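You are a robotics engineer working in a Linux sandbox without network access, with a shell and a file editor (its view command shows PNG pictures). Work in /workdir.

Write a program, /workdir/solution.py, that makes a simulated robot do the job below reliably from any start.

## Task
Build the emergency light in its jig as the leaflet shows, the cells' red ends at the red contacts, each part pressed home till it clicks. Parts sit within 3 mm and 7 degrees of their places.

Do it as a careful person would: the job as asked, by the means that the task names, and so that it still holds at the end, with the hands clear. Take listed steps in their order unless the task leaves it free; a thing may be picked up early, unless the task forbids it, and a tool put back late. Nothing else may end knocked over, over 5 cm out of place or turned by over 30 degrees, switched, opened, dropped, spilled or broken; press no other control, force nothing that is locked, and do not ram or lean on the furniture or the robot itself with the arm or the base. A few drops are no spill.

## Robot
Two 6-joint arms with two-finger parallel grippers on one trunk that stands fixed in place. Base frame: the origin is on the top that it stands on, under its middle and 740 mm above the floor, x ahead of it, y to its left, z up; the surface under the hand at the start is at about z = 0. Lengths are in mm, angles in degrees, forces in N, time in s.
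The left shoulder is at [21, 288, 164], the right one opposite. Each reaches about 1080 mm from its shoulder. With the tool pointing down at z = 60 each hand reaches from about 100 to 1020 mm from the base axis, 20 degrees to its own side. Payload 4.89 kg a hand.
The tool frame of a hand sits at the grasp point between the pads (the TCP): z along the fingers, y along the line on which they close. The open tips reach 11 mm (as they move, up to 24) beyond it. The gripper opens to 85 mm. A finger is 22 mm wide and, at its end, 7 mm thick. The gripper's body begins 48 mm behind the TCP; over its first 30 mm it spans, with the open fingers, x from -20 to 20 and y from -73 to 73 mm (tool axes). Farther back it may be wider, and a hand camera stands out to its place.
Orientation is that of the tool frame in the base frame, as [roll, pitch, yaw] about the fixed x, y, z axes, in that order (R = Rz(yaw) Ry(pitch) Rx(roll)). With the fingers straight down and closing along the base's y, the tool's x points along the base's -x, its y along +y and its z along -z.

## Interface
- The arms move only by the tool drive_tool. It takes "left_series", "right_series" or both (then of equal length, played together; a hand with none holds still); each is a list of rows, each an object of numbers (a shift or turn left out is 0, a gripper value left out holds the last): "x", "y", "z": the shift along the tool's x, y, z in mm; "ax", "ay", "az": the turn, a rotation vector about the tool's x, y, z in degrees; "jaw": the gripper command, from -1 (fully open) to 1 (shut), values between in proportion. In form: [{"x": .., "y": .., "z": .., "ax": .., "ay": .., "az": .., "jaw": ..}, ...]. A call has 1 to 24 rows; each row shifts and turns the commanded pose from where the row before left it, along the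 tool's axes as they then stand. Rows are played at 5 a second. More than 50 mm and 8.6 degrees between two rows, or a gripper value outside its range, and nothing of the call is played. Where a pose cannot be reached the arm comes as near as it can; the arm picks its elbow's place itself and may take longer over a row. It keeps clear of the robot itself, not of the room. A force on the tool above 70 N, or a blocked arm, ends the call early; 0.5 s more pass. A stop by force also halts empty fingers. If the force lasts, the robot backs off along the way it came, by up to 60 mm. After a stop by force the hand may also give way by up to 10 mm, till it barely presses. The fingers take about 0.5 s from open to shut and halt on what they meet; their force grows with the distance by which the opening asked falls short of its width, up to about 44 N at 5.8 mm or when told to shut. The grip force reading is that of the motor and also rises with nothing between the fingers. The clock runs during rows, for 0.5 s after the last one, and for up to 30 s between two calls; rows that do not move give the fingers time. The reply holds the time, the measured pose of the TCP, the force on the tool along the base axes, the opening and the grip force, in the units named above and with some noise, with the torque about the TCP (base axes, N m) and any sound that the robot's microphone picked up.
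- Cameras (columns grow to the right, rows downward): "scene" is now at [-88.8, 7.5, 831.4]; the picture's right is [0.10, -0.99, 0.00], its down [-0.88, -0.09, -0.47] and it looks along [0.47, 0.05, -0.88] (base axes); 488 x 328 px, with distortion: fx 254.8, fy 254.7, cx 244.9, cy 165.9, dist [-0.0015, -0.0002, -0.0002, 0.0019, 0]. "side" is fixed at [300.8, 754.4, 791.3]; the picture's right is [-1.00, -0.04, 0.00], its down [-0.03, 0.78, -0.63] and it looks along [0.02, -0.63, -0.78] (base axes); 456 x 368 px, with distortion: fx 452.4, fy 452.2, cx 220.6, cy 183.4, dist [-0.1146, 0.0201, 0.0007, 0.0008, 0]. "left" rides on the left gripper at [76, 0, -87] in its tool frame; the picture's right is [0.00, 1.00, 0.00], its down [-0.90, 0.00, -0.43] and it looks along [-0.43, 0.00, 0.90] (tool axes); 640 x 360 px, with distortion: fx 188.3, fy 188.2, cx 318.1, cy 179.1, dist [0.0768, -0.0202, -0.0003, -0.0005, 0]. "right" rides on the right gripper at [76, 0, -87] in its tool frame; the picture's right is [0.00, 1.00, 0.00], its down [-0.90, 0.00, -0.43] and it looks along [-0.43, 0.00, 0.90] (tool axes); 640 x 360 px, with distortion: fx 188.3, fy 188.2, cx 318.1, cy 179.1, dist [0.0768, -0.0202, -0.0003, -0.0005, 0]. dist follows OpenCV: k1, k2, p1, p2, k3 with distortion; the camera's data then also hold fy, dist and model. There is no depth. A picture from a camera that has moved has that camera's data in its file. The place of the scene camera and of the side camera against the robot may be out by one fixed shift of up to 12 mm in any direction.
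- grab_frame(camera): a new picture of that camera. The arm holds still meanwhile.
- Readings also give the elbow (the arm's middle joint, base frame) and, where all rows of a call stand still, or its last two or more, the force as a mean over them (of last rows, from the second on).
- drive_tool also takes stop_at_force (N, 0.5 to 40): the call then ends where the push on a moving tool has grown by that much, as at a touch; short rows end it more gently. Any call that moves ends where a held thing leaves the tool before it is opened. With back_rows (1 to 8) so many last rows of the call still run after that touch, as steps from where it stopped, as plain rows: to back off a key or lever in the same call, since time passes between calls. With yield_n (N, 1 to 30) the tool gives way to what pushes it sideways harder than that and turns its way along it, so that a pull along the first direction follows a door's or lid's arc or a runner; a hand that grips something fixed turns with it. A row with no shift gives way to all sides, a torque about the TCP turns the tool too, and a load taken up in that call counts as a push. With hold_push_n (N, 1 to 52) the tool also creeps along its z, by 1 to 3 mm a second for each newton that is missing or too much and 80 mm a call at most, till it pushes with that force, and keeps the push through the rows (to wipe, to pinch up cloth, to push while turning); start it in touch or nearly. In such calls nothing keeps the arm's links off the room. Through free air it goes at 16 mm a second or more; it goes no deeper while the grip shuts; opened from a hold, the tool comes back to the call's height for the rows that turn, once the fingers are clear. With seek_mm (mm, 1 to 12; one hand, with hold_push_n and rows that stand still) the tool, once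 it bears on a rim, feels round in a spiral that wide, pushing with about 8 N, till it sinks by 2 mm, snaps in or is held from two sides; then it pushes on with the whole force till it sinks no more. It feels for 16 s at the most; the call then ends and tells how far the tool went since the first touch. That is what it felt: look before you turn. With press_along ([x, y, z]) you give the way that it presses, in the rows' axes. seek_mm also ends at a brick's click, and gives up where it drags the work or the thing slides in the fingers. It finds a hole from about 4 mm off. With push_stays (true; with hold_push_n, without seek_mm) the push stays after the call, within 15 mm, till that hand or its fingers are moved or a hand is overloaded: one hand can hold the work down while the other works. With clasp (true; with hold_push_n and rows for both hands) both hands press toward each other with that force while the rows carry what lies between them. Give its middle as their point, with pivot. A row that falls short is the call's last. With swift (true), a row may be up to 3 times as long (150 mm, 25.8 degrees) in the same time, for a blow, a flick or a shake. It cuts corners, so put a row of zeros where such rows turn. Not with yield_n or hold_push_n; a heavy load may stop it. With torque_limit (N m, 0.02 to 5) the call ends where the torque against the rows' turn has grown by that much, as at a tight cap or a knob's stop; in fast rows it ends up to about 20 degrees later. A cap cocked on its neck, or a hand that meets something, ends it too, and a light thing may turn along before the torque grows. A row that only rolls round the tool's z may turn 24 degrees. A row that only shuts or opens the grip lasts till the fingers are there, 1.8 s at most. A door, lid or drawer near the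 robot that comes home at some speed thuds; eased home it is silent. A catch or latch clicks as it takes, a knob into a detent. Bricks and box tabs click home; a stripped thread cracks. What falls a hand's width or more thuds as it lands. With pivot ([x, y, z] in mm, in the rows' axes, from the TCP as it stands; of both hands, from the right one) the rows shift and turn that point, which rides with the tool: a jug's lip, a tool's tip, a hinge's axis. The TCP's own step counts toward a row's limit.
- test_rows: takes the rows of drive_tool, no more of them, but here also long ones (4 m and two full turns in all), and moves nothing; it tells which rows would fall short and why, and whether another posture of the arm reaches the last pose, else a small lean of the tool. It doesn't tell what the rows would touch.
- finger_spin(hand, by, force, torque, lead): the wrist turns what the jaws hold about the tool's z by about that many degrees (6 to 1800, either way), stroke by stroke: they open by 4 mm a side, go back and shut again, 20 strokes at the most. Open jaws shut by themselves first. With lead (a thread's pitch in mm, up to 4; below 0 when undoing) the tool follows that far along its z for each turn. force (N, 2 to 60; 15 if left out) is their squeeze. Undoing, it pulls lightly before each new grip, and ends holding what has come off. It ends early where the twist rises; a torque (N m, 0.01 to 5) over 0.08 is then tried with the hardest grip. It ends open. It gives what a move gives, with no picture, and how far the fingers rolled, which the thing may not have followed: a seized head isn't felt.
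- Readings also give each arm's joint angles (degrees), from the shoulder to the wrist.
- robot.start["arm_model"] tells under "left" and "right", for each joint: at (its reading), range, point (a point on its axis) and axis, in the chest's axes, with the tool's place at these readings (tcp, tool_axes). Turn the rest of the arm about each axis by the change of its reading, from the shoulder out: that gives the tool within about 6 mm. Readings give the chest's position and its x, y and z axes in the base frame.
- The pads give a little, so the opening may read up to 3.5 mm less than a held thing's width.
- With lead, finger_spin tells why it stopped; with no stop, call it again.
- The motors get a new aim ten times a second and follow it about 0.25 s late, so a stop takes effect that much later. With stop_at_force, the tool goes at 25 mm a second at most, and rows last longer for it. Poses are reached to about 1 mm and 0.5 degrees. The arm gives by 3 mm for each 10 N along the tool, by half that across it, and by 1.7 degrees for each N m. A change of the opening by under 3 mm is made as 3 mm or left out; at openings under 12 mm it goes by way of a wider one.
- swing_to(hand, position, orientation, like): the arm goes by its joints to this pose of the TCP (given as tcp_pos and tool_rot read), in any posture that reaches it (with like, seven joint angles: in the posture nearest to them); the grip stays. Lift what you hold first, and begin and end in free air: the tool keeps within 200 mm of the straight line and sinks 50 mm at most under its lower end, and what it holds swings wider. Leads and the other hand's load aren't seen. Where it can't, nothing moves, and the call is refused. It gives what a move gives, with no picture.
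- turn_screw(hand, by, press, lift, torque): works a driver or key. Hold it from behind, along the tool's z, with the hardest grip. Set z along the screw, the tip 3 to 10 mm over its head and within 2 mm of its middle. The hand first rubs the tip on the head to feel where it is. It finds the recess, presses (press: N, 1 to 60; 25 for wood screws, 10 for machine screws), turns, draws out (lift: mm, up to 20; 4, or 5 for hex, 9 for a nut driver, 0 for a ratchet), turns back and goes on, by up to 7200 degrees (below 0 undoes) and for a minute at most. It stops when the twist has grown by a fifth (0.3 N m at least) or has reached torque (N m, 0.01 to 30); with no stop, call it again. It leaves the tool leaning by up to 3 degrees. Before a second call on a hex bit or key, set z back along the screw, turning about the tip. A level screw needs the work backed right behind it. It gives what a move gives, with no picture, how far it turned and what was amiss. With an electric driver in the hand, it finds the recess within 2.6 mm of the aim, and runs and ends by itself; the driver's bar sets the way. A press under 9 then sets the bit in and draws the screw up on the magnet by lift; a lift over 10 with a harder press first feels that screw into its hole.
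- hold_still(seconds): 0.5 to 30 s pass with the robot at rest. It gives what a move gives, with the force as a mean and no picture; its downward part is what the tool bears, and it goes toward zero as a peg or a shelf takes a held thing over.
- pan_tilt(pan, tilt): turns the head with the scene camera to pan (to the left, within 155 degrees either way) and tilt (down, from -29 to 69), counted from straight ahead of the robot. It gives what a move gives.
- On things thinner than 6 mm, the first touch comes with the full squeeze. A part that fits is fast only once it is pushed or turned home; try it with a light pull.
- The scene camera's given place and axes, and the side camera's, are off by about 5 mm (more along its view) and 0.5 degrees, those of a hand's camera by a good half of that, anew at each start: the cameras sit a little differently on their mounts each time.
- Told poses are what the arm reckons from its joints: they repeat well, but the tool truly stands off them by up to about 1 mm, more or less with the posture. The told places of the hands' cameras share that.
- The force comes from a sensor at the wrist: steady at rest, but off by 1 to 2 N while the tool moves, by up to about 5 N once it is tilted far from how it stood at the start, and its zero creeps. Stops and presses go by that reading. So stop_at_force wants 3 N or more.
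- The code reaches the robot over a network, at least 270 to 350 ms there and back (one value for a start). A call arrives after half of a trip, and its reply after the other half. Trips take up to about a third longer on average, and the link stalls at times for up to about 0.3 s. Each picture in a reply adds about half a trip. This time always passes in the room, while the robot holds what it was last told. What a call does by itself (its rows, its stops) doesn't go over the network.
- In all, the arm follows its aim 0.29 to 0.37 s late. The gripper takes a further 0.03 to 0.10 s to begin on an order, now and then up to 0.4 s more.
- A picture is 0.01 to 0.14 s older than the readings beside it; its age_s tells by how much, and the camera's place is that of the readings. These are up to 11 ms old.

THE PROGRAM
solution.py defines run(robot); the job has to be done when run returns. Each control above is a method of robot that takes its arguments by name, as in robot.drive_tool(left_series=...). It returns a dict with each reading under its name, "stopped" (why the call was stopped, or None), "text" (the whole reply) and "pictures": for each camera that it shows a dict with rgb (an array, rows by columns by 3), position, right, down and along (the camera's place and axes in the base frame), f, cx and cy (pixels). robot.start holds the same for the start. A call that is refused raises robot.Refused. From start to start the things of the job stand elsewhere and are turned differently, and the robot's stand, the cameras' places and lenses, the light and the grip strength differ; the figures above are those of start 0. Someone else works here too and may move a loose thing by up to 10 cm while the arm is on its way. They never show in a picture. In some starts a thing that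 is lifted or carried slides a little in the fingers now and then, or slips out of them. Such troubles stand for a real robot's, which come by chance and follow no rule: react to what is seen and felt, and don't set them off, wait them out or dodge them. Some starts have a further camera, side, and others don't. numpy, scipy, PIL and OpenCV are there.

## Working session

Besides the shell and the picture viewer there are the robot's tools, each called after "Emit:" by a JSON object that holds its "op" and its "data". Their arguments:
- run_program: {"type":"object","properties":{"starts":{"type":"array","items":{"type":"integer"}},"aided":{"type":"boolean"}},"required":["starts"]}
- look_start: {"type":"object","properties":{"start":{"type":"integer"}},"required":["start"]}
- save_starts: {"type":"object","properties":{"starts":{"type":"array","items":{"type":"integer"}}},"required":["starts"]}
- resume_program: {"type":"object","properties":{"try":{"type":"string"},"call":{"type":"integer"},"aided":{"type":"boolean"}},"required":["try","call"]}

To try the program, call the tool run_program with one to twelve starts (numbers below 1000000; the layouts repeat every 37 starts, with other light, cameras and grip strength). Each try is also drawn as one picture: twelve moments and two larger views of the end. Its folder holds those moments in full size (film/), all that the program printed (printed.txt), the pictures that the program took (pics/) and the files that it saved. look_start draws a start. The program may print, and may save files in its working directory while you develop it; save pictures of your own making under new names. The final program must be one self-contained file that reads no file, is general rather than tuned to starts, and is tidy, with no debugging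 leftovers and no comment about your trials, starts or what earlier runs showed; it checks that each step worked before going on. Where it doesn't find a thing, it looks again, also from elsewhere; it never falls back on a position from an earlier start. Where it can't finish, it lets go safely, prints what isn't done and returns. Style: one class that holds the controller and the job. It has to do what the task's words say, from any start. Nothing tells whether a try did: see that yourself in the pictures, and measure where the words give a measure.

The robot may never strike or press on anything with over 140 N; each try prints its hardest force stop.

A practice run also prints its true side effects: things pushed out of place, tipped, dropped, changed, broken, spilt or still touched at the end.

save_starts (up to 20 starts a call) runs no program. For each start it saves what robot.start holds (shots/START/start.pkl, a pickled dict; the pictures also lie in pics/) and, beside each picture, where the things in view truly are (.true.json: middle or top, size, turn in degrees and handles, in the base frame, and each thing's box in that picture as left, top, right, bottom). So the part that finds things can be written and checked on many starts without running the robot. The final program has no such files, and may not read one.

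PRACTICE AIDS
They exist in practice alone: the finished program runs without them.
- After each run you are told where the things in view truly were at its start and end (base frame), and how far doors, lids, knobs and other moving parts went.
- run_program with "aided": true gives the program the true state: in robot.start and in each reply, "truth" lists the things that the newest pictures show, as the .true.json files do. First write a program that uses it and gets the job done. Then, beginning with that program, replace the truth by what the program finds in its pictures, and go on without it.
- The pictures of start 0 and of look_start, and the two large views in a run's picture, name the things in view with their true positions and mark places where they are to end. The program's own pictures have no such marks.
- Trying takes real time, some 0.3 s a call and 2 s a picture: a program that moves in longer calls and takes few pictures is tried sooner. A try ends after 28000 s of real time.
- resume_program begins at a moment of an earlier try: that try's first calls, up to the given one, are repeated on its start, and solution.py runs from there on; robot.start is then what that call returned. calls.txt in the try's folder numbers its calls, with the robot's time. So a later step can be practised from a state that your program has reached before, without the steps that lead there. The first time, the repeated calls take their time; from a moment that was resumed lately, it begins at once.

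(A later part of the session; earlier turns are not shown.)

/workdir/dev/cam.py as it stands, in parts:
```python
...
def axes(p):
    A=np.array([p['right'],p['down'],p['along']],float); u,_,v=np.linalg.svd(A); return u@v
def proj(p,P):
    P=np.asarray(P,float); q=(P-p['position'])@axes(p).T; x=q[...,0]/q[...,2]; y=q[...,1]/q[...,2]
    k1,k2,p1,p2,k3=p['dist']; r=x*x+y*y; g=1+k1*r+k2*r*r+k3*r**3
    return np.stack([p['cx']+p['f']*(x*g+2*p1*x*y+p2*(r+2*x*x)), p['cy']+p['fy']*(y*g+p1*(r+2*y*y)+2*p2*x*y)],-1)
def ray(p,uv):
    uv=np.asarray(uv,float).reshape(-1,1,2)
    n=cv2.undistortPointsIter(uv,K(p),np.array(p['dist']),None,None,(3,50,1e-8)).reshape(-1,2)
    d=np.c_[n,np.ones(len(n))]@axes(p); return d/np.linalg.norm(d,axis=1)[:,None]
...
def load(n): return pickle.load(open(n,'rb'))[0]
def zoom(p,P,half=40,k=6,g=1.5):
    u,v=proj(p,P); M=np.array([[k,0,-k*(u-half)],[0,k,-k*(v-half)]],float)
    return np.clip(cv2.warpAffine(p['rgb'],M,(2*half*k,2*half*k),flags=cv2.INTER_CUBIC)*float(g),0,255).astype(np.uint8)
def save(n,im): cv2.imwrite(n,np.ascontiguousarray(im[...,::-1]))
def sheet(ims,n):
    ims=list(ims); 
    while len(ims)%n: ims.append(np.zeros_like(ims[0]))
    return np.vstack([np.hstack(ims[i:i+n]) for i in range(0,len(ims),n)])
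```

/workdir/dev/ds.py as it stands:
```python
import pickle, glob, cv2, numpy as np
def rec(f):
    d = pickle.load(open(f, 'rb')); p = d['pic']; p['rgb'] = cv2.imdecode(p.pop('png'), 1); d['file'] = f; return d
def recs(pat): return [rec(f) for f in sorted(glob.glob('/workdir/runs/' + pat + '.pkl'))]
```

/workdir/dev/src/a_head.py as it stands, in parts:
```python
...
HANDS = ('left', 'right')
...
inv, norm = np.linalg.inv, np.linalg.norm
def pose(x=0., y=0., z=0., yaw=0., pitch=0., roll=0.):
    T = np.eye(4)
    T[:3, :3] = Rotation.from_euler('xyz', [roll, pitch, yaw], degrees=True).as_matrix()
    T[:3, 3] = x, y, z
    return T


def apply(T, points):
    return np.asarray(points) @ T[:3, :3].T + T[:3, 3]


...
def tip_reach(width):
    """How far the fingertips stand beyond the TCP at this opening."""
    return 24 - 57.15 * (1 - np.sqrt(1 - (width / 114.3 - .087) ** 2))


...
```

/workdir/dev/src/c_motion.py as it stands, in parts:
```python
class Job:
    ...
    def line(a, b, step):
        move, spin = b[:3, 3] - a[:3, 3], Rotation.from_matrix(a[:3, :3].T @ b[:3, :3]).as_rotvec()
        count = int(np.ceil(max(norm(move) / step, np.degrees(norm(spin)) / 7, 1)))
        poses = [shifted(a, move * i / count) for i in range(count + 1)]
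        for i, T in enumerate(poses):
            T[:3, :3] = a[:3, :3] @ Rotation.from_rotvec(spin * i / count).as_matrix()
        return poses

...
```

```bash
cd /workdir/runs; echo 25; tail -n +42 018_start25/log.txt | cut -c1-200 | head -90; echo 6; tail -n 28 018_start6/log.txt | cut -c1-200
```

```text
25
  90.2     r 6 [133.2, -62.6, 25.5] [-179.7, 0.3, -88.0] F [0.3, -0.4, 0.7] w 32.0
  91.7     r 1 [133.6, -63.0, 25.8] [-179.7, -0.2, -88.0] F [-0.3, 0.1, 0.6] w 19.8
  93.6     r 4 [133.6, -63.0, 53.7] [-179.7, -0.2, -88.0] F [-0.9, 0.0, -0.6] w 19.8
  93.6 TAKE grommet ('right', 0, 0, 0, 0) False 27 True
  98.5     r 17 [170.0, -119.7, 55.5] [179.9, 0.0, -179.8] F [1.0, -0.8, 0.3] w 19.8
  98.5 look 16 aside
  98.5 in hand grommet [0.6 0.7 0. ] -45.0 90
 100.9     r 4 [170.4, -120.5, 34.7] [179.9, 0.0, -179.8] F [0.5, 0.1, 0.8] w 19.8
 103.2     r 7 [170.8, -119.0, 25.6] [179.9, 0.0, 179.7] F [0.6, -0.2, 1.5] w 19.8 stopped in row 7 (right hand): the force on the tool changed by as much as was asked; the commanded pose now lies on 
 104.6     r 1 [170.8, -119.0, 25.5] [179.9, 0.0, 179.7] F [0.7, -0.3, 1.0] w 28.8
 107.0     r 6 [170.3, -119.4, 67.6] [179.9, 0.0, 179.7] F [0.0, 0.0, -0.4] w 28.8
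 110.5     r 10 [221.2, -90.0, 63.4] [-179.9, -19.8, -149.9] F [0.6, 0.1, 0.7] w 28.8
 110.5 look 17 inspect
 115.1     r 12 [220.3, -118.1, 49.4] [-179.7, -57.4, 179.6] F [2.7, 1.2, 1.8] w 32.0
 115.1 look 18 standoff
 117.4     r 3 [204.7, -119.5, 32.1] [-179.8, -56.9, 179.8] F [3.0, 1.2, 0.3] w 32.0
 119.7     r 6 [191.6, -118.7, 22.5] [179.3, -56.9, -179.5] F [3.1, 0.8, 0.7] w 32.0
 121.2     r 1 [191.7, -118.7, 22.5] [179.3, -56.9, -179.5] F [3.0, 0.9, 0.7] w 19.8
 123.1     r 4 [191.7, -118.7, 50.2] [179.3, -56.9, -179.5] F [2.6, 1.1, 0.2] w 19.8
 123.1 TAKE grommet ('right', 0, 0) True 9 True
 130.9     r 26 [348.7, 163.1, 60.8] [-180.0, 33.0, -89.8] F [1.9, -0.5, 0.0] w 19.8
 130.9 look 19 hover
 130.9 in hand grommet [ 1.4 -0.4  2.9] -90.0 1
 132.9     r 2 [350.4, 161.4, 55.7] [-180.0, 33.0, -89.8] F [1.2, 0.2, -0.4] w 19.8
 135.1     r 10 [350.7, 161.8, 47.1] [179.9, 32.9, -90.3] F [1.0, -0.9, 1.0] w 19.8 stopped in row 6 (right hand): the force on the tool changed by as much as was asked; the commanded pose now lies on
 136.6     r 1 [350.7, 161.8, 47.1] [179.9, 32.9, -90.3] F [1.1, -0.6, 0.1] w 25.6
 138.6     r 5 [350.1, 143.0, 83.3] [180.0, 33.0, -90.3] F [1.9, 0.0, -1.1] w 25.9
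 143.0     r 14 [349.9, 178.8, 79.9] [-179.7, 0.1, -179.6] F [0.9, 0.3, -0.2] w 0.0
 144.6     r 3 [349.9, 178.9, 64.0] [179.8, 0.0, 179.8] F [-0.4, 0.5, 0.5] w 0.0
 147.1     r 10 [350.6, 179.4, 54.6] [179.8, 0.0, 179.8] F [0.1, -0.5, 1.0] w 0.0 stopped in row 7 (right hand): the force on the tool changed by as much as was asked; the commanded pose now lies on t
 148.8     r 3 [350.9, 179.5, 54.5] [179.8, -0.1, 179.8] F [-2.1, -0.7, 13.2] w 0.0
 150.5     r 3 [350.9, 179.8, 54.4] [179.7, 0.2, 179.8] F [-2.8, -3.7, 26.3] w 0.0
 152.1     r 3 [351.0, 180.1, 54.3] [179.7, 0.3, 179.7] F [-5.6, -7.0, 39.8] w 0.0
 153.7     r 3 [351.0, 180.5, 54.2] [179.7, 0.4, 179.7] F [-8.5, -10.1, 53.0] w 0.0
 155.0     r 1 [350.5, 179.1, 54.6] [179.9, -0.1, 179.8] F [1.5, 1.4, 2.4] w 0.0
 157.1     r 5 [350.3, 178.8, 95.0] [-180.0, -0.2, 179.8] F [-0.2, 0.1, -1.0] w 0.0
 161.3     r 14 [350.7, 144.1, 83.2] [179.9, 32.9, -89.9] F [1.3, 0.0, -0.3] w 26.9
 163.1     r 4 [349.6, 153.0, 58.9] [-179.7, 32.9, -90.1] F [1.9, -0.4, 0.2] w 26.9
 165.1     r 5 [350.1, 161.4, 46.2] [179.7, 33.2, -90.1] F [1.0, -0.6, -0.4] w 26.9
 166.5     r 1 [350.2, 161.3, 46.1] [179.7, 33.2, -90.1] F [1.3, -0.9, -0.3] w 19.8
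 168.3     r 4 [350.1, 160.8, 73.9] [179.7, 33.2, -90.1] F [1.9, -0.2, -0.5] w 19.8
 174.8     r 24 [342.0, 258.3, 53.4] [179.6, -56.8, 150.4] F [4.2, 1.3, 0.6] w 19.8
 174.8 look 20 aside
 174.8 in hand grommet [ 1.2 -0.  -0.1] 152.0 85
 177.2     r 4 [341.1, 257.5, 32.5] [-179.8, -57.3, 149.9] F [3.7, 1.3, 1.0] w 19.8
 179.5     r 7 [341.7, 257.6, 23.0] [179.7, -56.8, 150.4] F [3.8, 0.7, 0.0] w 19.8 stopped in row 7 (right hand): the force on the tool changed by as much as was asked; the commanded pose now lies on 
 180.9     r 1 [341.6, 257.6, 23.1] [179.7, -56.9, 150.4] F [3.6, 0.8, 0.2] w 28.8
 182.8     r 4 [366.0, 243.5, 50.0] [179.7, -56.8, 150.4] F [3.7, 1.2, -0.4] w 28.8
 184.6     r 4 [391.2, 229.2, 76.6] [179.7, -56.9, 150.4] F [3.8, 1.4, -0.2] w 28.8
 190.2     r 19 [400.0, -286.5, 429.0] [179.6, 0.0, -179.9] F [0.7, 0.6, 0.4] w 28.8
 193.9     l 11 [397.4, 175.9, 76.5] [179.8, -4.9, 150.1] F [0.5, 1.4, 0.1] w 32.0
 193.9 look 21 inspect
 198.9     l 10 [378.9, 270.5, 63.2] [179.9, -20.0, 180.0] F [-0.4, 3.0, 0.2] w 32.0
 198.9 look 22 inspect
 203.2     l 11 [364.6, 246.0, 49.8] [-179.1, -57.0, 151.2] F [-2.3, 7.5, -0.7] w 32.0
 203.2 look 23 standoff
 205.7     l 3 [350.0, 254.0, 31.9] [179.6, -56.9, 152.2] F [-2.0, 7.3, -0.6] w 32.0
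 207.8     l 5 [339.7, 260.0, 23.7] [179.7, -56.9, 152.2] F [-1.9, 7.2, -0.8] w 32.0
 209.2     l 1 [339.6, 259.9, 23.0] [-179.8, -57.4, 151.8] F [-2.2, 7.9, -0.5] w 19.8
 211.1     l 4 [339.4, 260.0, 51.3] [-179.8, -57.4, 151.8] F [-2.5, 7.4, -1.4] w 19.8
 211.1 TAKE grommet ('left', 0, 0) True 15 True
 217.2     l 23 [349.8, 161.1, 61.4] [-179.7, 32.8, -89.5] F [-0.5, 1.8, 0.1] w 19.8
 217.2 look 24 hover
 217.2 in hand grommet [ 0.7 -0.2 -0.2] -90.0 1
 219.2     l 2 [350.0, 161.2, 53.2] [-179.7, 33.3, -90.1] F [-0.7, 1.8, -0.1] w 19.8
 221.5     l 10 [350.3, 160.8, 42.3] [179.7, 32.8, -90.3] F [-0.2, 1.9, 0.9] w 19.8 stopped in row 7 (left hand): the force on the tool changed by as much as was asked; the commanded pose now lies on 
 223.5     l 1 [350.3, 160.8, 42.3] [179.7, 32.8, -90.4] F [-0.7, 2.1, 0.3] w 25.9
 225.7     l 6 [350.5, 142.1, 79.7] [179.7, 32.8, -90.4] F [-0.6, 2.3, -0.6] w 25.9
 230.0     l 14 [349.6, 178.8, 78.8] [179.9, 0.2, -179.6] F [0.2, -0.5, 0.9] w 0.0
 231.6     l 3 [350.0, 178.7, 63.5] [179.8, 0.2, 179.9] F [-0.2, 0.2, 1.1] w 0.0
 234.2     l 9 [349.7, 178.7, 49.0] [179.9, -0.3, 179.9] F [0.1, -0.3, 1.4] w 0.0 stopped in row 8 (left hand): the force on the tool changed by as much as was asked; the commanded pose now lies on th
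 235.9     l 3 [350.5, 178.6, 48.6] [179.9, -0.2, 179.9] F [-4.0, 1.6, 17.8] w 0.0
 237.6     l 3 [350.2, 178.8, 47.8] [179.9, -0.2, 179.9] F [-9.1, 3.8, 33.7] w 0.0 heard: snap
 238.9     l 1 [350.2, 178.8, 47.9] [179.9, -0.2, 179.9] F [-1.3, 0.6, 4.7] w 0.0
 241.1     l 6 [350.0, 178.6, 88.6] [179.9, -0.3, 179.9] F [-0.1, 0.5, 0.0] w 0.0
 241.1 look 25 done
 241.1 DONE grommet [ 1.  -0.8  0.5] -91.0 0 True
 244.4     l 5 [397.7, 176.8, 76.3] [-179.8, -4.7, 149.9] F [-0.4, 1.1, 0.3] w 0.0
 244.4 look 26 inspect
 247.8     l 2 [397.7, 175.5, 77.4] [179.8, -4.9, 150.0] F [-0.2, 0.8, 0.4] w 0.0
 247.8 look 27 inspect
 251.1     l 2 [397.6, 176.6, 76.2] [-179.9, -5.3, 150.0] F [-0.4, 0.7, 0.8] w 0.0
 251.1 look 28 inspect
 254.4     l 2 [397.6, 176.6, 76.2] [-179.9, -5.3, 149.9] F [-0.1, 0.7, 0.7] w 0.0
 254.4 look 29 inspect
 257.5     l 2 [397.7, 176.5, 77.3] [179.8, -4.9, 150.0] F [0.4, 0.8, 0.3] w 0.0
 257.5 look 30 inspect
 260.7     l 2 [397.8, 175.6, 76.1] [-179.8, -4.6, 149.9] F [0.2, 1.0, 1.0] w 0.0
 260.7 look 31 inspect
 263.9     l 2 [396.7, 176.4, 77.3] [-179.9, -5.3, 150.5] F [0.1, 1.0, 0.0] w 0.0
6
  94.3     l 2 [299.7, 111.7, 52.0] [180.0, 33.0, -90.1] F [-1.6, 1.8, 1.1] w 20.1
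  96.3     l 9 [300.3, 112.3, 43.2] [180.0, 33.0, -90.1] F [-1.7, 1.1, 1.6] w 20.1 stopped in row 6 (left hand): the force on the tool changed by as much as was asked; the commanded pose now lies on t
  97.6     l 1 [300.4, 112.3, 43.1] [-180.0, 33.1, -89.6] F [-1.7, 1.9, 0.7] w 26.0
  99.8     l 6 [300.2, 93.6, 80.2] [-180.0, 33.1, -89.6] F [-1.5, 2.0, 0.6] w 26.0
 104.1     l 14 [300.8, 128.6, 79.8] [-180.0, -0.1, 179.6] F [-0.8, 0.2, 0.5] w 0.0
 105.7     l 3 [299.5, 128.7, 63.5] [179.9, -0.1, -179.8] F [-0.9, -0.1, 0.9] w 0.0
 108.1     l 9 [300.0, 128.8, 48.9] [179.9, -0.2, -179.8] F [-1.4, -0.2, 1.5] w 0.0 stopped in row 8 (left hand): the force on the tool changed by as much as was asked; the commanded pose now lies on 
 109.6     l 3 [300.5, 128.4, 48.6] [179.9, -0.1, -179.8] F [-4.6, 1.5, 17.9] w 0.0
 111.1     l 3 [300.2, 128.7, 47.6] [-180.0, 0.1, -179.8] F [-8.5, 4.8, 33.1] w 0.0 heard: snap
 112.3     l 1 [300.1, 128.7, 47.7] [-180.0, 0.3, -179.9] F [-1.7, 0.2, 4.5] w 0.0
 114.2     l 5 [299.9, 128.9, 88.6] [-180.0, 0.3, -179.9] F [-1.2, 0.2, 0.7] w 0.0
 114.2 look 18 done
 114.2 DONE grommet [1.  0.2 0.5] -90.0 0 True
 119.8     l 16 [70.1, 272.6, 50.0] [-179.4, -56.8, 92.5] F [-1.0, 2.1, 1.0] w 31.9
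 119.8 look 19 standoff
 121.8     l 3 [68.3, 286.7, 32.1] [179.6, -57.2, 93.4] F [-0.8, 1.8, 1.2] w 31.9
 124.0     l 6 [68.5, 300.4, 22.8] [179.6, -57.2, 93.4] F [-1.3, 2.0, 0.7] w 31.9
 125.3     l 1 [68.5, 300.4, 23.0] [179.7, -56.7, 93.3] F [-1.3, 2.1, 1.0] w 20.1
 126.7     l 4 [68.6, 300.7, 32.9] [179.7, -56.7, 93.3] F [-0.9, 2.6, 0.6] w 20.1 left hand out of reach, approached as far as the arm can: row 2 (row 2: the arm would meet the robot's body; short by 
 126.7 TAKE grommet ('left', 0, 0) True 100 True
 129.2     l 4 [68.6, 300.8, 32.8] [179.7, -56.7, 93.3] F [-1.0, 2.6, 0.6] w 20.1 left hand out of reach, approached as far as the arm can: row 1 (row 1: the arm would meet the robot's body; short by 
 156.0     l 4 [68.6, 300.8, 32.8] [179.7, -56.7, 93.3] F [-0.9, 2.4, 0.6] w 20.1 left hand out of reach, approached as far as the arm can: row 1 (row 1: the arm would meet the robot's body; short by 
 183.1     l 4 [68.6, 300.8, 32.8] [179.7, -56.7, 93.3] F [-1.0, 2.6, 0.4] w 20.1 left hand out of reach, approached as far as the arm can: row 1 (row 1: the arm would meet the robot's body; short by 
 209.8     l 4 [68.6, 300.8, 32.8] [179.7, -56.7, 93.3] F [-0.9, 2.5, 0.4] w 20.1 left hand out of reach, approached as far as the arm can: row 1 (row 1: the arm would meet the robot's body; short by 
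 237.1     l 4 [68.6, 300.8, 32.8] [179.7, -56.7, 93.3] F [-1.0, 2.5, 0.5] w 20.1 left hand out of reach, approached as far as the arm can: row 1 (row 1: the arm would meet the robot's body; short by 
 263.7     l 4 [68.6, 300.8, 32.8] [179.7, -56.7, 93.3] F [-0.9, 2.4, 0.4] w 20.1 left hand out of reach, approached as far as the arm can: row 1 (row 1: the arm would meet the robot's body; short by 
 289.2     l 4 [68.6, 300.8, 32.8] [179.7, -56.7, 93.3] F [-1.0, 2.4, 0.6] w 20.1 left hand out of reach, approached as far as the arm can: row 1 (row 1: the arm would meet the robot's body; short by 
 289.2 cpu 58.458433348
```

```bash
cd /workdir/runs; head -n 42 018_start25/log.txt | tail -n 26 | cut -c1-150; cd ../dev; python3 - <<'E'
from ds import *; from cam import *
R=recs('018_start25/v01[3-9]*')+recs('018_start0/v02[67]*')+recs('018_start6/v019*')+recs('018_start25/v02[47]*')
for d in R: print(d['file'][-30:],d['base']['left'],[(t['centre'],t['yaw'],t['tilt']) for t in d['truth'] if 'grom' in t['name']])
save('/workdir/pics/a.png',sheet([d['pic']['rgb'][:270,120:520] for d in R],4))
E
```

```text
  33.5 look 8 survey
  37.8     r 10 [165.6, -67.0, 191.0] [179.9, -20.3, -119.9] F [0.7, 0.5, 1.1] w 40.0
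  37.8 look 9 survey
  41.4     r 7 [382.1, -50.8, 127.9] [179.6, -5.0, -149.8] F [-0.5, -0.3, 0.3] w 85.1
  41.4 look 10 housing
  45.7     r 11 [398.7, -285.1, 431.3] [-179.7, 0.4, -179.8] F [-0.2, 0.8, 0.5] w 85.1
  49.8     l 12 [382.1, 91.5, 128.4] [179.9, -5.2, 150.1] F [-0.3, 0.9, 0.2] w 85.1
  49.8 look 11 housing
  53.1     l 6 [372.4, 264.8, 62.8] [-179.7, -19.9, 179.9] F [-0.7, 2.0, -0.5] w 85.1
  53.1 look 12 inspect
  53.1 MOVED grommet [314. 265.   6.] [356. 220.   6.]
  58.8     l 17 [361.5, 269.9, 49.2] [179.9, -56.8, -95.9] F [1.2, 1.1, 1.5] w 32.0
  58.8 look 13 standoff
  61.1     l 3 [359.4, 254.0, 32.4] [179.9, -56.8, -95.8] F [0.8, 1.5, 1.5] w 32.0
  63.2     l 5 [358.3, 241.7, 23.1] [-179.9, -57.3, -96.0] F [1.1, 1.5, 1.3] w 32.0
  64.6     l 1 [358.2, 241.7, 23.1] [-179.9, -57.3, -96.0] F [0.8, 1.2, 1.1] w 0.0
  66.1     l 1 [358.3, 241.8, 23.1] [-179.9, -57.3, -96.0] F [1.0, 1.5, 1.3] w 32.0
  68.0     l 4 [361.5, 269.7, 49.2] [-179.8, -57.3, -96.5] F [0.7, 0.5, 0.6] w 32.0
  73.0     l 17 [419.9, 400.9, 430.1] [-179.8, -0.1, -179.9] F [0.2, -0.2, 0.2] w 32.0
  77.4     r 14 [162.3, -10.5, 64.1] [179.8, -20.0, -120.3] F [-0.2, 0.7, 0.9] w 85.1
  77.4 look 14 inspect
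  77.4 MOVED grommet [356. 220.   6.] [359. 197.   6.]
  85.3     r 23 [132.8, -63.1, 68.1] [179.9, -0.2, -88.0] F [0.4, 0.4, 0.5] w 32.0
  85.3 look 15 standoff
  88.0     r 4 [133.1, -62.5, 41.6] [179.8, 0.3, -88.0] F [-0.1, -0.9, 1.0] w 32.0
  90.2     r 6 [133.2, -62.6, 25.5] [-179.7, 0.3, -88.0] F [0.3, -0.4, 0.7] w 32.0
rt25/v013_standoff_grommet.pkl [ 60.  420.1 164.1] [([356.0, 220.0, 6.0], 84.0, 90), ([133.0, -63.0, 6.0], 92.0, 90)]
art25/v014_inspect_grommet.pkl [ 60.  420.1 164.1] [([359.0, 197.0, 6.0], 120.0, 90), ([133.0, -63.0, 6.0], 92.0, 90)]
rt25/v015_standoff_grommet.pkl [ 60.  420.1 164.1] [([359.0, 197.0, 6.0], 120.0, 90), ([133.0, -63.0, 6.0], 92.0, 90)]
start25/v016_aside_grommet.pkl [ 60.  420.1 164.1] [([359.0, 197.0, 6.0], 120.0, 90), ([169.0, -119.0, 36.0], -45.0, 90)]
art25/v017_inspect_grommet.pkl [ 60.  420.1 164.1] [([359.0, 197.0, 6.0], 120.0, 90), ([170.0, -119.0, 6.0], 0.0, 90)]
rt25/v018_standoff_grommet.pkl [ 60.  420.1 164.1] [([359.0, 197.0, 6.0], 120.0, 90), ([170.0, -119.0, 6.0], 0.0, 90)]
start25/v019_hover_grommet.pkl [ 60.  420.1 164.1] [([359.0, 197.0, 6.0], 120.0, 90), ([349.0, 180.0, 36.0], -90.0, 1)]
_start0/v026_inspect_board.pkl [ 60.1 420.  163.9] [([350.0, -138.0, 15.0], 90.0, 0), ([350.0, 179.0, 15.0], -89.0, 0)]
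start0/v027_standoff_board.pkl [ 60.1 420.  163.9] [([350.0, -138.0, 15.0], 90.0, 0), ([350.0, 179.0, 15.0], -89.0, 0)]
art6/v019_standoff_grommet.pkl [ 60.  419.8 164. ] [([67.0, 322.0, 6.0], -87.0, 90), ([301.0, 129.0, 15.0], -90.0, 0)]
start25/v024_hover_grommet.pkl [ 60.  420.1 164.1] [([360.0, 198.0, 6.0], 107.0, 90), ([350.0, 178.0, 39.0], -90.0, 1)]
art25/v027_inspect_grommet.pkl [ 60.  420.1 164.1] [([360.0, 198.0, 6.0], 107.0, 90), ([351.0, 178.0, 15.0], -91.0, 0)]
```

View /workdir/pics/a.png

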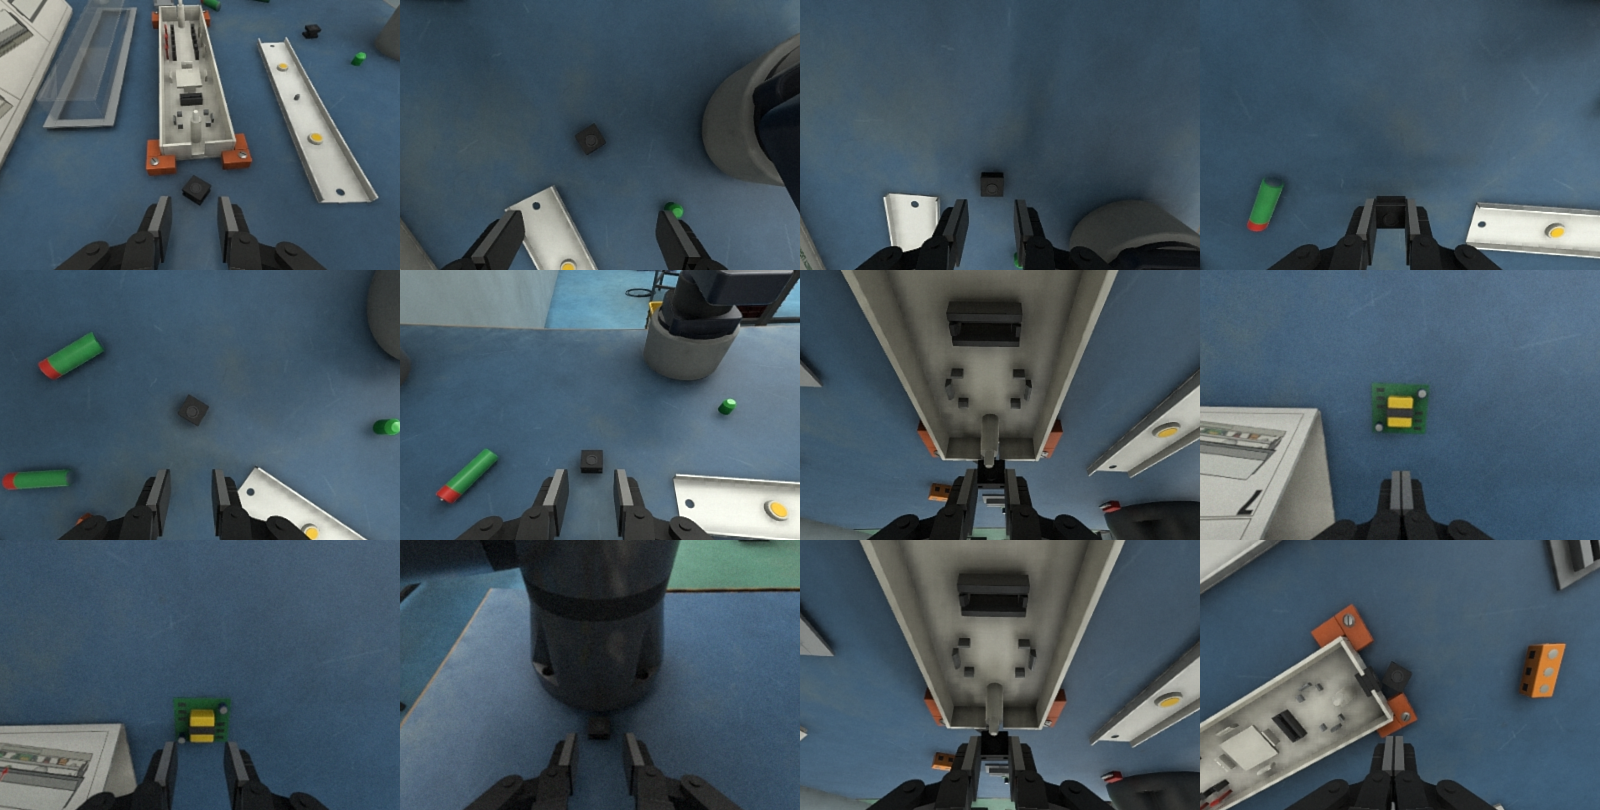

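```bash
cd /workdir/dev; python3 - <<'E'
from ds import *; from cam import *
R=recs('018_start25/v01[123]*')
ims=[]
for d in R:
    p=d['pic']; print(d['file'][-30:],[(t['centre'],t['yaw']) for t in d['truth'] if 'grom' in t['name']])
    im=p['rgb'].copy()
    for P,c in (((314,265,6),(255,0,0)),((356,220,6),(0,255,0)),((359,197,6),(255,255,0))):
        u,v=proj(p,P); cv2.circle(im,(int(u),int(v)),2,c,-1)
    ims.append(im[:270,80:560])
top=np.hstack(ims)
ims=[]
for f in ('018_start25/v003*','018_start25/v004*','018_start25/v005*'):
    d=recs(f)[0]; p=d['pic']; w=d['width'][d['hand']]; T=d['tcp'][d['hand']]
    print(w, np.round(np.linalg.inv(T)@np.r_[p['position'],1],2))
    tip=24 - 57.15 * (1 - np.sqrt(1 - (w / 114.3 - .087) ** 2))
    u0,v0=proj(p,(T@[0,w/2,tip-8,1])[:3]); k=6
    im=zoom(p,(T@[0,w/2,tip-8,1])[:3],40,k,2.0)
    V=np.array([[x,y,z,1] for x in(-11,11) for y in (w/2,w/2+7) for z in (tip,tip-37.5)])@T.T
    uv=(proj(p,V[:,:3])-[u0-40,v0-40])*k
    for i in range(8):
        for j in range(i):
            if bin(i^j).count('1')==1: cv2.line(im,tuple(uv[i].astype(int)),tuple(uv[j].astype(int)),(255,0,0),1)
    ims.append(im)
save('/workdir/pics/a.png',np.vstack([top,np.hstack(ims)]))
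E
```

```text
/018_start25/v011_housing_.pkl [([314.0, 265.0, 6.0], 50.0), ([133.0, -63.0, 6.0], 92.0)]
art25/v012_inspect_grommet.pkl [([356.0, 220.0, 6.0], 84.0), ([133.0, -63.0, 6.0], 92.0)]
rt25/v013_standoff_grommet.pkl [([356.0, 220.0, 6.0], 84.0), ([133.0, -63.0, 6.0], 92.0)]
85.1 [ 7.561e+01  5.000e-02 -8.721e+01  1.000e+00]
0.0 [ 75.95   0.25 -87.9    1.  ]
40.0 [ 76.23   0.15 -87.17   1.  ]
```

View /workdir/pics/a.png

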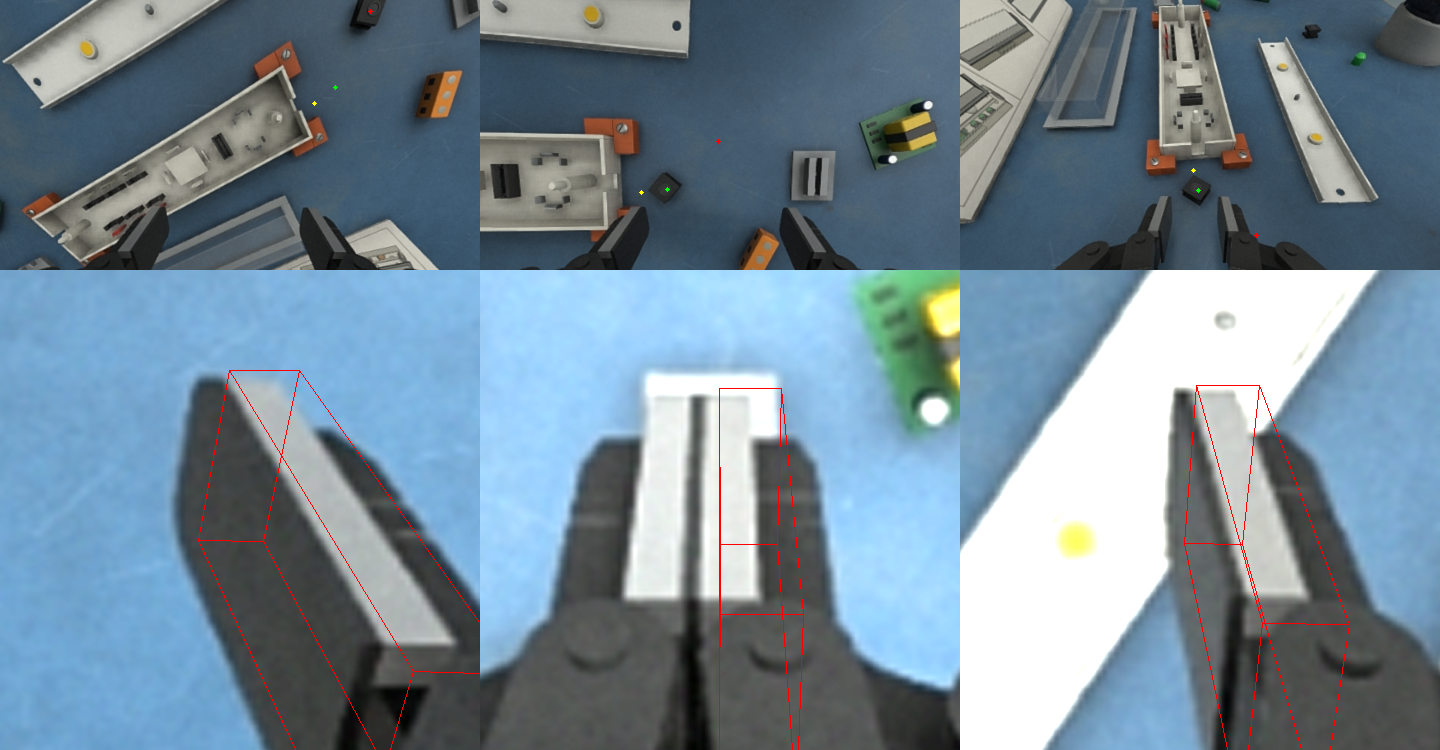

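```bash
cd /workdir/dev; cat > calib0.py <<'E'
import pickle,sys
exec(open('src/a_head.py').read())
from scipy.optimize import least_squares
from scipy.ndimage import map_coordinates
import cam
from ds import *
def undist(p):
    K=cam.K(p); return cv2.undistort(p['rgb'],K,np.array(p['dist'])),K
def campose(p):
    T=np.eye(4); T[:3,:3]=cam.axes(p).T; T[:3,3]=p['position']; return T
def pr(K,C,P):
    q=apply(inv(C),P); return q[:,:2]/q[:,2:]*K[[0,1],[0,1]]+K[:2,2]
def measure(p,T,w):
    """edge points of the light strips: list of (side, edge id, uv)"""
    im,K=undist(p); g=cv2.GaussianBlur(im.astype(np.float32).mean(2),(0,0),.6); C=inv(T)@campose(p); tip=tip_reach(w); out=[]
    for s in (-1,1):
        a,b=s*(w/2+1.3),s*(w/2+6.3)
        Z=np.linspace(tip-35,tip-10,14)
        E=[(0,np.c_[11+0*Z,a+0*Z,Z],np.array([0,-s,0.])),(1,np.c_[11+0*Z,b+0*Z,Z],np.array([0,s,0.])),(2,np.array([(11,y,tip-37.5) for y in np.linspace(a,b,7)[2:-2]]),np.array([0,0,-1.])),(3,np.array([(11,y,tip) for y in np.linspace(a,b,7)[2:-2]]),np.array([0,0,1.]))]
        S=[]
        for e,P,n in E:
            uv=pr(K,C,P); t=uv[-1]-uv[0]; N=np.array([t[1],-t[0]])/norm(t); N*=np.sign(N@(pr(K,C,P+n*.1)-uv)[0]); S.append((e,uv,N))
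        f=lambda q:map_coordinates(g,[q[...,1],q[...,0]],order=1)
        sh=np.array([(u,v) for u in range(-20,21) for v in range(-20,21)],float)
        sc=sum(np.clip(f(uv+sh[:,None]-1.5*N)-f(uv+sh[:,None]+1.5*N),-40,40).mean(1) for e,uv,N in S[:3]); d=sh[sc.argmax()]
        for e,uv,N in S:
            o=np.arange(-3,3.01,.1); q=uv[:,None]+d+o[:,None]*N; r=f(q-.5*N)-f(q+.5*N)
            for u,rr in zip(uv,r):
                k=np.maximum(rr-.5*rr.max(),0)
                if rr.max()>4: out.append((s,e,*(u+d+N*(k@o)/k.sum()),*N))
    return np.array(out),K,C
def resid(M,K,C,w,x,geo):
    a,b,z0,z1=geo; C=C@pose(*x[:3],x[3],x[4],x[5]); tip=tip_reach(w)
    s,e=M[:,0],M[:,1]; ray=np.c_[(M[:,2:4]-K[:2,2])/K[[0,1],[0,1]],np.ones(len(M))]@C[:3,:3].T
    P=C[:3,3]+ray*((11-C[0,3])/ray[:,0])[:,None]
    return np.where(e==0,P[:,1]-s*(w/2+a),np.where(e==1,P[:,1]-s*(w/2+b),np.where(e==2,(P[:,2]-tip-z0)*.7,(P[:,2]-tip-z1)*.5)))
if __name__=='__main__':
    D=[]
    for s in range(37):
        st=pickle.load(open(f'../shots/{s}/start.pkl','rb'))
        for h in HANDS:
            T=pose(*st[h+'_tcp_pos'],*st[h+'_tool_rot'][::-1]); w=st[h+'_gripper_width']; D.append((*measure(st['pictures'][h],T,w),w))
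    geo=np.array([1.3,6.3,-37.5,0])
    for it in range(4):
        X=[]
        for M,K,C,w in D:
            r=least_squares(lambda x:np.r_[resid(M,K,C,w,x,geo)/.15,x[:3]/3,x[3:]/.3],np.zeros(6),loss='soft_l1'); X.append(r.x)
        X=np.array(X)
        res=[[np.median((resid(M,K,C,w,x,geo)*np.where(M[:,1]<2,M[:,0],1))[M[:,1]==e]) if (M[:,1]==e).any() else np.nan for e in range(4)] for (M,K,C,w),x in zip(D,X)]
        print('geo',np.round(geo,2),'mean',np.round(X.mean(0),2),'sd',np.round(X.std(0),2),'res',np.round(np.nanmedian(res,0),2),np.round(np.nanstd(res,0),2))
        geo+=np.nanmedian(res,0)/[1,1,.7,.5]
    print('left',np.round(X[0::2].mean(0),2),'right',np.round(X[1::2].mean(0),2)); print(np.round(X[:14],1))
    print('told',np.round(np.mean([d[2] for d in D[0::2]],0),3),np.round(np.mean([d[2] for d in D[1::2]],0),3))
E
export OMP_NUM_THREADS=1; python3 calib0.py 2>&1 | grep -v Warn
```

```text
geo [  1.3   6.3 -37.5   0. ] mean [ 0.51  0.26 -0.07  0.01  0.12  0.15] sd [2.05 1.84 3.92 0.26 0.21 0.53] res [-0.07  0.07  0.   -0.33] [0.05 0.06 0.11 1.3 ]
geo [  1.23   6.37 -37.49  -0.65] mean [ 0.5   0.1  -0.04  0.01  0.12  0.05] sd [2.03 1.87 3.91 0.25 0.2  0.55] res [-0.    0.    0.   -0.13] [0.05 0.06 0.11 1.29]
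geo [  1.23   6.38 -37.49  -0.91] mean [ 0.5   0.07 -0.04  0.01  0.12  0.03] sd [2.03 1.87 3.91 0.25 0.2  0.55] res [ 0.    0.    0.   -0.05] [0.05 0.06 0.11 1.29]
geo [  1.23   6.38 -37.49  -1.01] mean [ 0.5   0.07 -0.04  0.01  0.12  0.03] sd [2.03 1.87 3.91 0.25 0.2  0.55] res [ 0.    0.   -0.   -0.03] [0.05 0.06 0.1  1.29]
left [ 0.45  0.76  0.62  0.01  0.14 -0.15] right [ 0.56 -0.63 -0.7   0.01  0.11  0.2 ]
[[-1.9 -0.9  3.  -0.2  0.1  0.1]
 [ 0.6 -2.7  4.1 -0.   0.1  0.4]
 [-1.5  1.6 -0.3 -0.1 -0.1 -0.1]
 [ 3.2 -0.6 -2.5  0.   0.4  0.2]
 [ 5.7 -0.1 -0.7  1.3  0.2 -0.2]
 [-0.1 -0.6 -2.2  0.3 -0.1  0.1]
 [ 0.2  3.5 12.4  0.6  0.4 -0.1]
 [ 3.1 -1.   3.6 -0.1  0.2  0.2]
 [ 2.  -2.6  3.5 -0.   0.3 -0. ]
 [ 3.9 -0.9  2.2 -0.1  0.1 -0. ]
 [-0.  -1.4 -0.  -0.1  0.1  0.2]
 [-1.5  0.8  3.4 -0.2  0.1  0.8]
 [-2.3  2.6 -5.2 -0.   0.5 -0.8]
 [ 0.9 -1.1 -0.6  0.2 -0.   0.8]]
told [[-0.0000e+00 -9.0300e-01 -4.3000e-01  7.6123e+01]
 [ 1.0000e+00 -0.0000e+00 -0.0000e+00 -7.1000e-02]
 [-0.0000e+00 -4.3000e-01  9.0300e-01 -8.7422e+01]
 [ 0.0000e+00  0.0000e+00  0.0000e+00  1.0000e+00]] [[ -0.     -0.903  -0.43   75.026]
 [  1.     -0.      0.     -0.126]
 [ -0.     -0.43    0.903 -87.423]
 [  0.      0.      0.      1.   ]]
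```

```bash
cd /workdir/dev; cat > /tmp/c1.py <<'E'
from calib0 import *
geo=np.array([1.23,6.38,-37.5,0]); ims=[]; X=[]
for s in range(37):
    st=pickle.load(open(f'../shots/{s}/start.pkl','rb'))
    for h in HANDS:
        T=pose(*st[h+'_tcp_pos'],*st[h+'_tool_rot'][::-1]); w=st[h+'_gripper_width']; p=st['pictures'][h]; M,K,C=measure(p,T,w); M=M[M[:,1]<3]
        x=least_squares(lambda x:np.r_[resid(M,K,C,w,x,geo)/.15,x[:3]/3,x[3:]/.3],np.zeros(6),loss='soft_l1').x; X.append(x)
        if (s,h) in ((3,'left'),(2,'left'),(6,'left'),(0,'left')):
            print(s,h,np.round(x,1)); im=undist(p)[0]
            for sd in (-1,1):
                tip=tip_reach(w); C2=C@pose(*x); c=pr(K,C2,[[11,sd*(w/2+3),tip-18]])[0]; k=6
                z=cv2.warpAffine(im,np.array([[k,0,-k*(c[0]-33)],[0,k,-k*(c[1]-36)]]),(66*k,72*k),flags=cv2.INTER_CUBIC); z=np.clip(z*1.8,0,255).astype(np.uint8)
                uv=(pr(K,C2,[[11,sd*(w/2+y),zz] for y,zz in ((1.23,tip),(6.38,tip),(6.38,tip-37.5),(1.23,tip-37.5))])-c+[33,36])*k
                cv2.polylines(z,[np.int32(uv*16)],True,(255,0,0),1,cv2.LINE_AA,4); ims.append(z)
X=np.array(X); print(np.round(X.mean(0),2),np.round(X.std(0),2),np.round(np.sort(X[:,2]),1))
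cam.save('/workdir/pics/a.png',cam.sheet(ims,4))
E
PYTHONPATH=. python3 /tmp/c1.py
```

```text
Traceback (most recent call last):
  File "/tmp/c1.py", line 1, in <module>
    from calib0 import *
  File "/workdir/dev/calib0.py", line 2, in <module>
    exec(open('src/a_head.py').read())
    ~~~~^^^^^^^^^^^^^^^^^^^^^^^^^^^^^^
  File "<string>", line 10, in <module>
ModuleNotFoundError: No module named 'cv2'
```

View /workdir/pics/a.png

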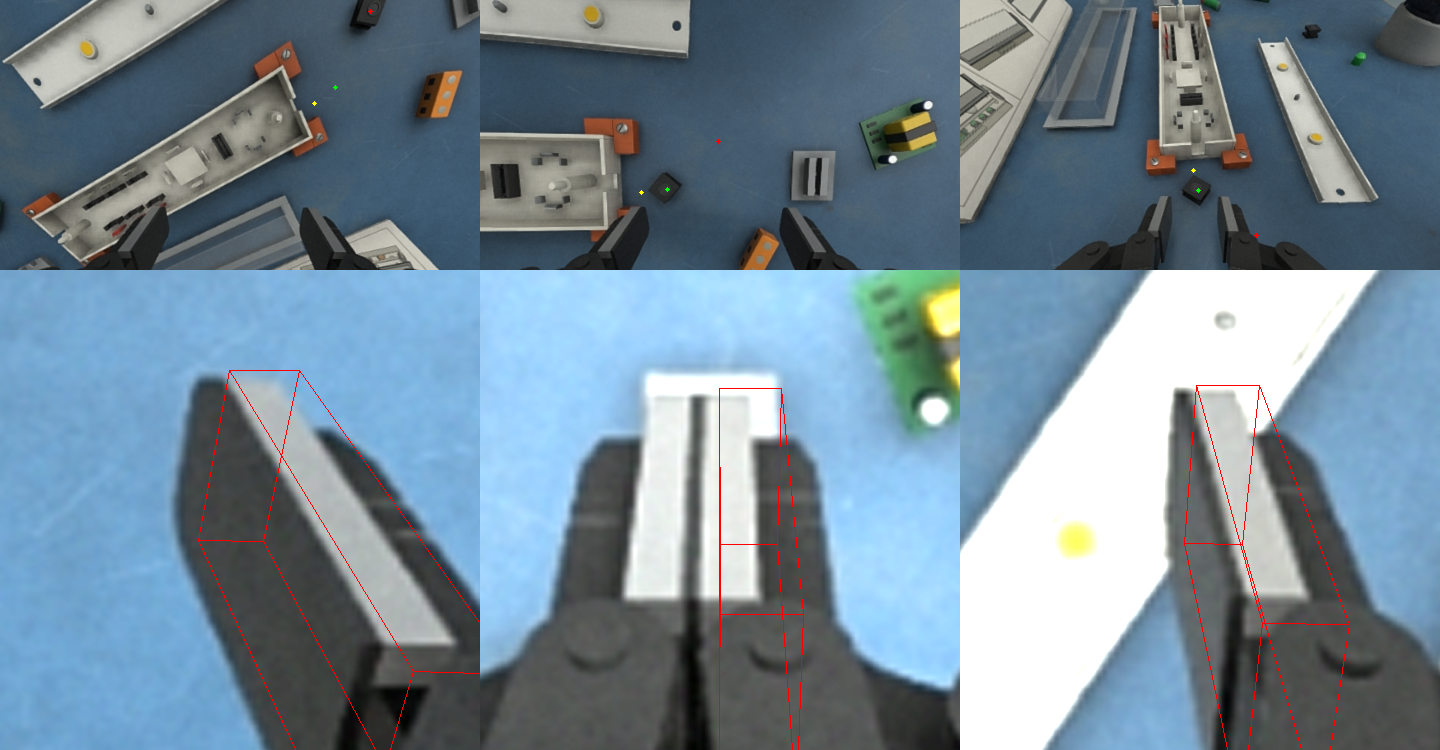

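```bash
cd /workdir/dev; export OMP_NUM_THREADS=1; python3 - < /tmp/c1.py
```

```text
0 left [-1.5 -1.3  3.  -0.   0.1 -0.1]
2 left [ 5.7 -0.1 -0.7  1.3  0.2 -0.2]
3 left [ 0.2  3.5 12.4  0.6  0.4 -0.1]
6 left [-1.7  3.5 -5.2  0.2  0.3 -0.2]
[ 0.51  0.02 -0.06  0.02  0.12 -0.02] [1.95 1.88 3.92 0.25 0.16 0.17] [-11.5  -6.7  -6.6  -6.5  -5.6  -5.3  -5.2  -5.1  -4.7  -4.4  -4.2  -4.
  -3.9  -3.7  -3.4  -3.3  -3.2  -3.1  -2.9  -2.5  -2.3  -2.2  -2.2  -2.
  -1.9  -1.7  -1.4  -1.4  -1.2  -0.9  -0.7  -0.7  -0.6  -0.4  -0.3  -0.2
  -0.    0.    0.2   0.3   0.5   0.6   0.7   0.8   1.    1.    1.1   1.1
   1.3   1.7   1.8   1.8   1.9   2.2   2.5   2.8   3.    3.1   3.2   3.4
   3.4   3.5   3.6   3.9   3.9   4.1   4.3   4.4   5.2   6.2   6.3   6.9
   7.5  12.4]
```

View /workdir/pics/a.png

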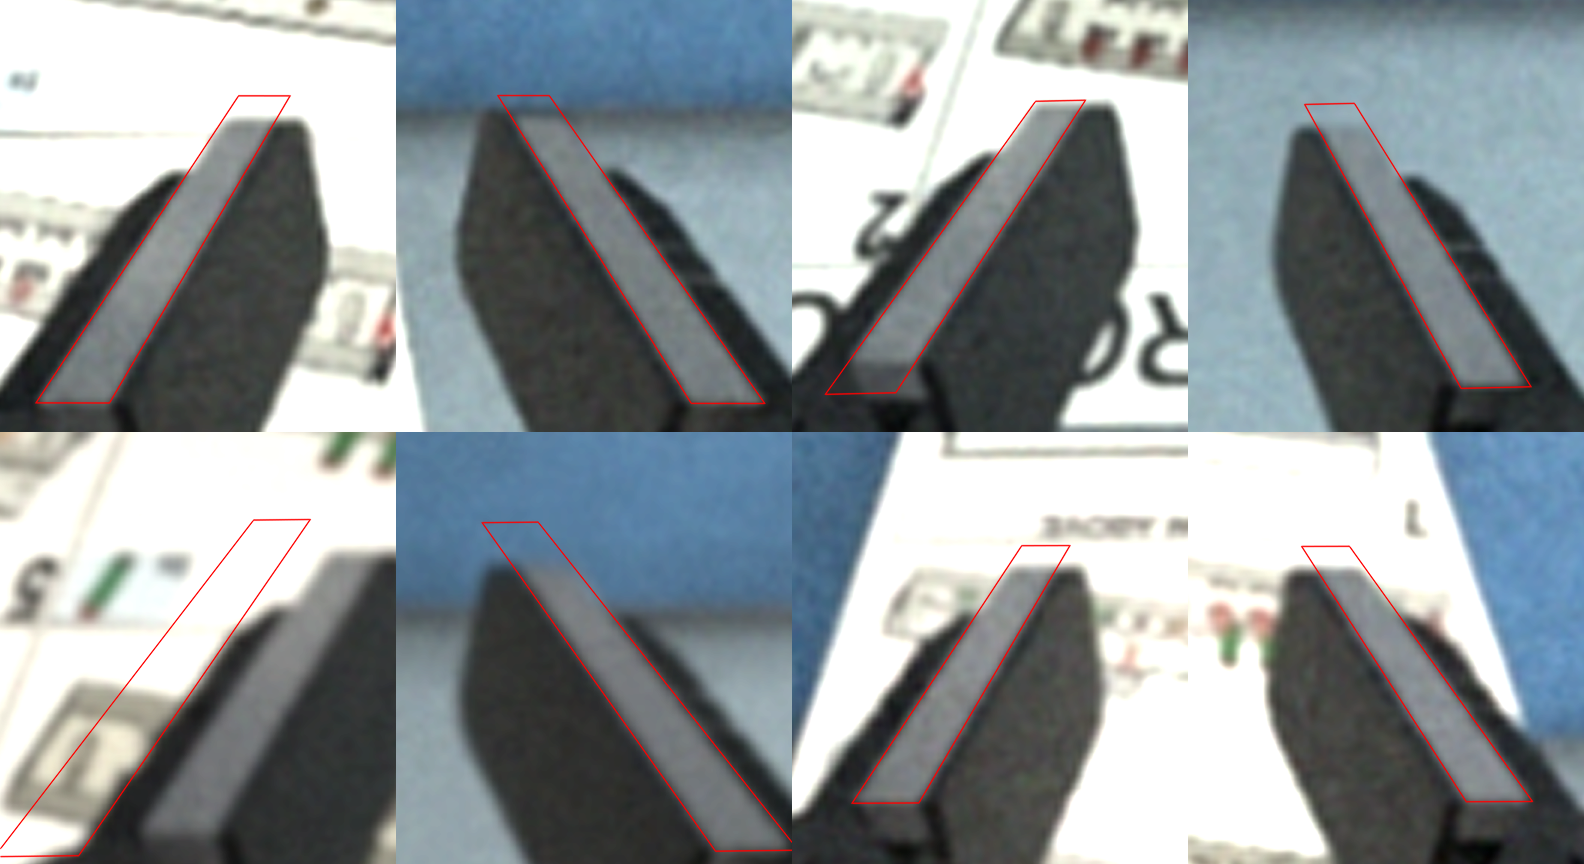

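```bash
cd /workdir/dev; export OMP_NUM_THREADS=1; python3 - <<'E'
import pickle,numpy as np,cv2
from cam import *; from truth import things
ims=[];M=[]
for s in range(37):
    st=pickle.load(open(f'../shots/{s}/start.pkl','rb'))
    for h in ('left','right'):
        p=st['pictures'][h]; P=np.array([(x,y,0) for x in range(330,560,8) for y in range(-480,480,8)],float); uv=proj(p,P); q=(P-p['position'])@axes(p).T
        ok=(uv[:,0]>20)&(uv[:,0]<620)&(uv[:,1]>2)&(uv[:,1]<195)&(np.hypot(q[:,0],q[:,1])<1.6*q[:,2]); c=p['rgb'][uv[ok,1].astype(int),uv[ok,0].astype(int)].astype(float); c=c[c[:,2]>c[:,0]*1.25]
        m=np.median(c,0); g=p['rgb'].astype(np.float32); n=np.median(abs(g-cv2.GaussianBlur(g,(0,0),2))[:150],(0,1))
        M.append(np.r_[m,m[0]/m[2],m[1]/m[2],n[1]])
        if h=='left' and s<24: ims.append(cv2.resize(p['rgb'],(400,225),interpolation=cv2.INTER_AREA)[:150])
M=np.array(M); print(np.round(np.percentile(M,[0,10,50,90,100],axis=0),2)); print(np.round(M[:12],2))
save('/workdir/pics/a.png',sheet(ims,4))
E
```

```text
[[ 49.    65.    75.     0.57   0.8    0.68]
 [ 52.15  69.6   83.6    0.61   0.82   0.87]
 [ 64.5   83.    99.     0.64   0.84   1.15]
 [ 76.    98.7  117.4    0.68   0.87   1.84]
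 [ 95.   116.   138.     0.72   0.88   2.32]]
[[ 57.    77.    93.     0.61   0.83   1.9 ]
 [ 77.    99.   121.     0.64   0.82   0.77]
 [ 72.    90.   105.     0.69   0.86   1.07]
 [ 62.    81.    98.     0.63   0.83   0.92]
 [ 59.    79.    93.     0.63   0.85   1.83]
 [ 62.    78.    91.     0.68   0.86   1.15]
 [ 60.    79.    95.     0.63   0.83   1.18]
 [ 50.    65.    79.     0.63   0.82   1.15]
 [ 56.    76.    93.     0.6    0.82   1.43]
 [ 82.   108.   129.     0.64   0.84   1.15]
 [ 71.    91.   106.     0.67   0.86   1.16]
 [ 62.    79.    94.     0.66   0.84   1.25]]
```

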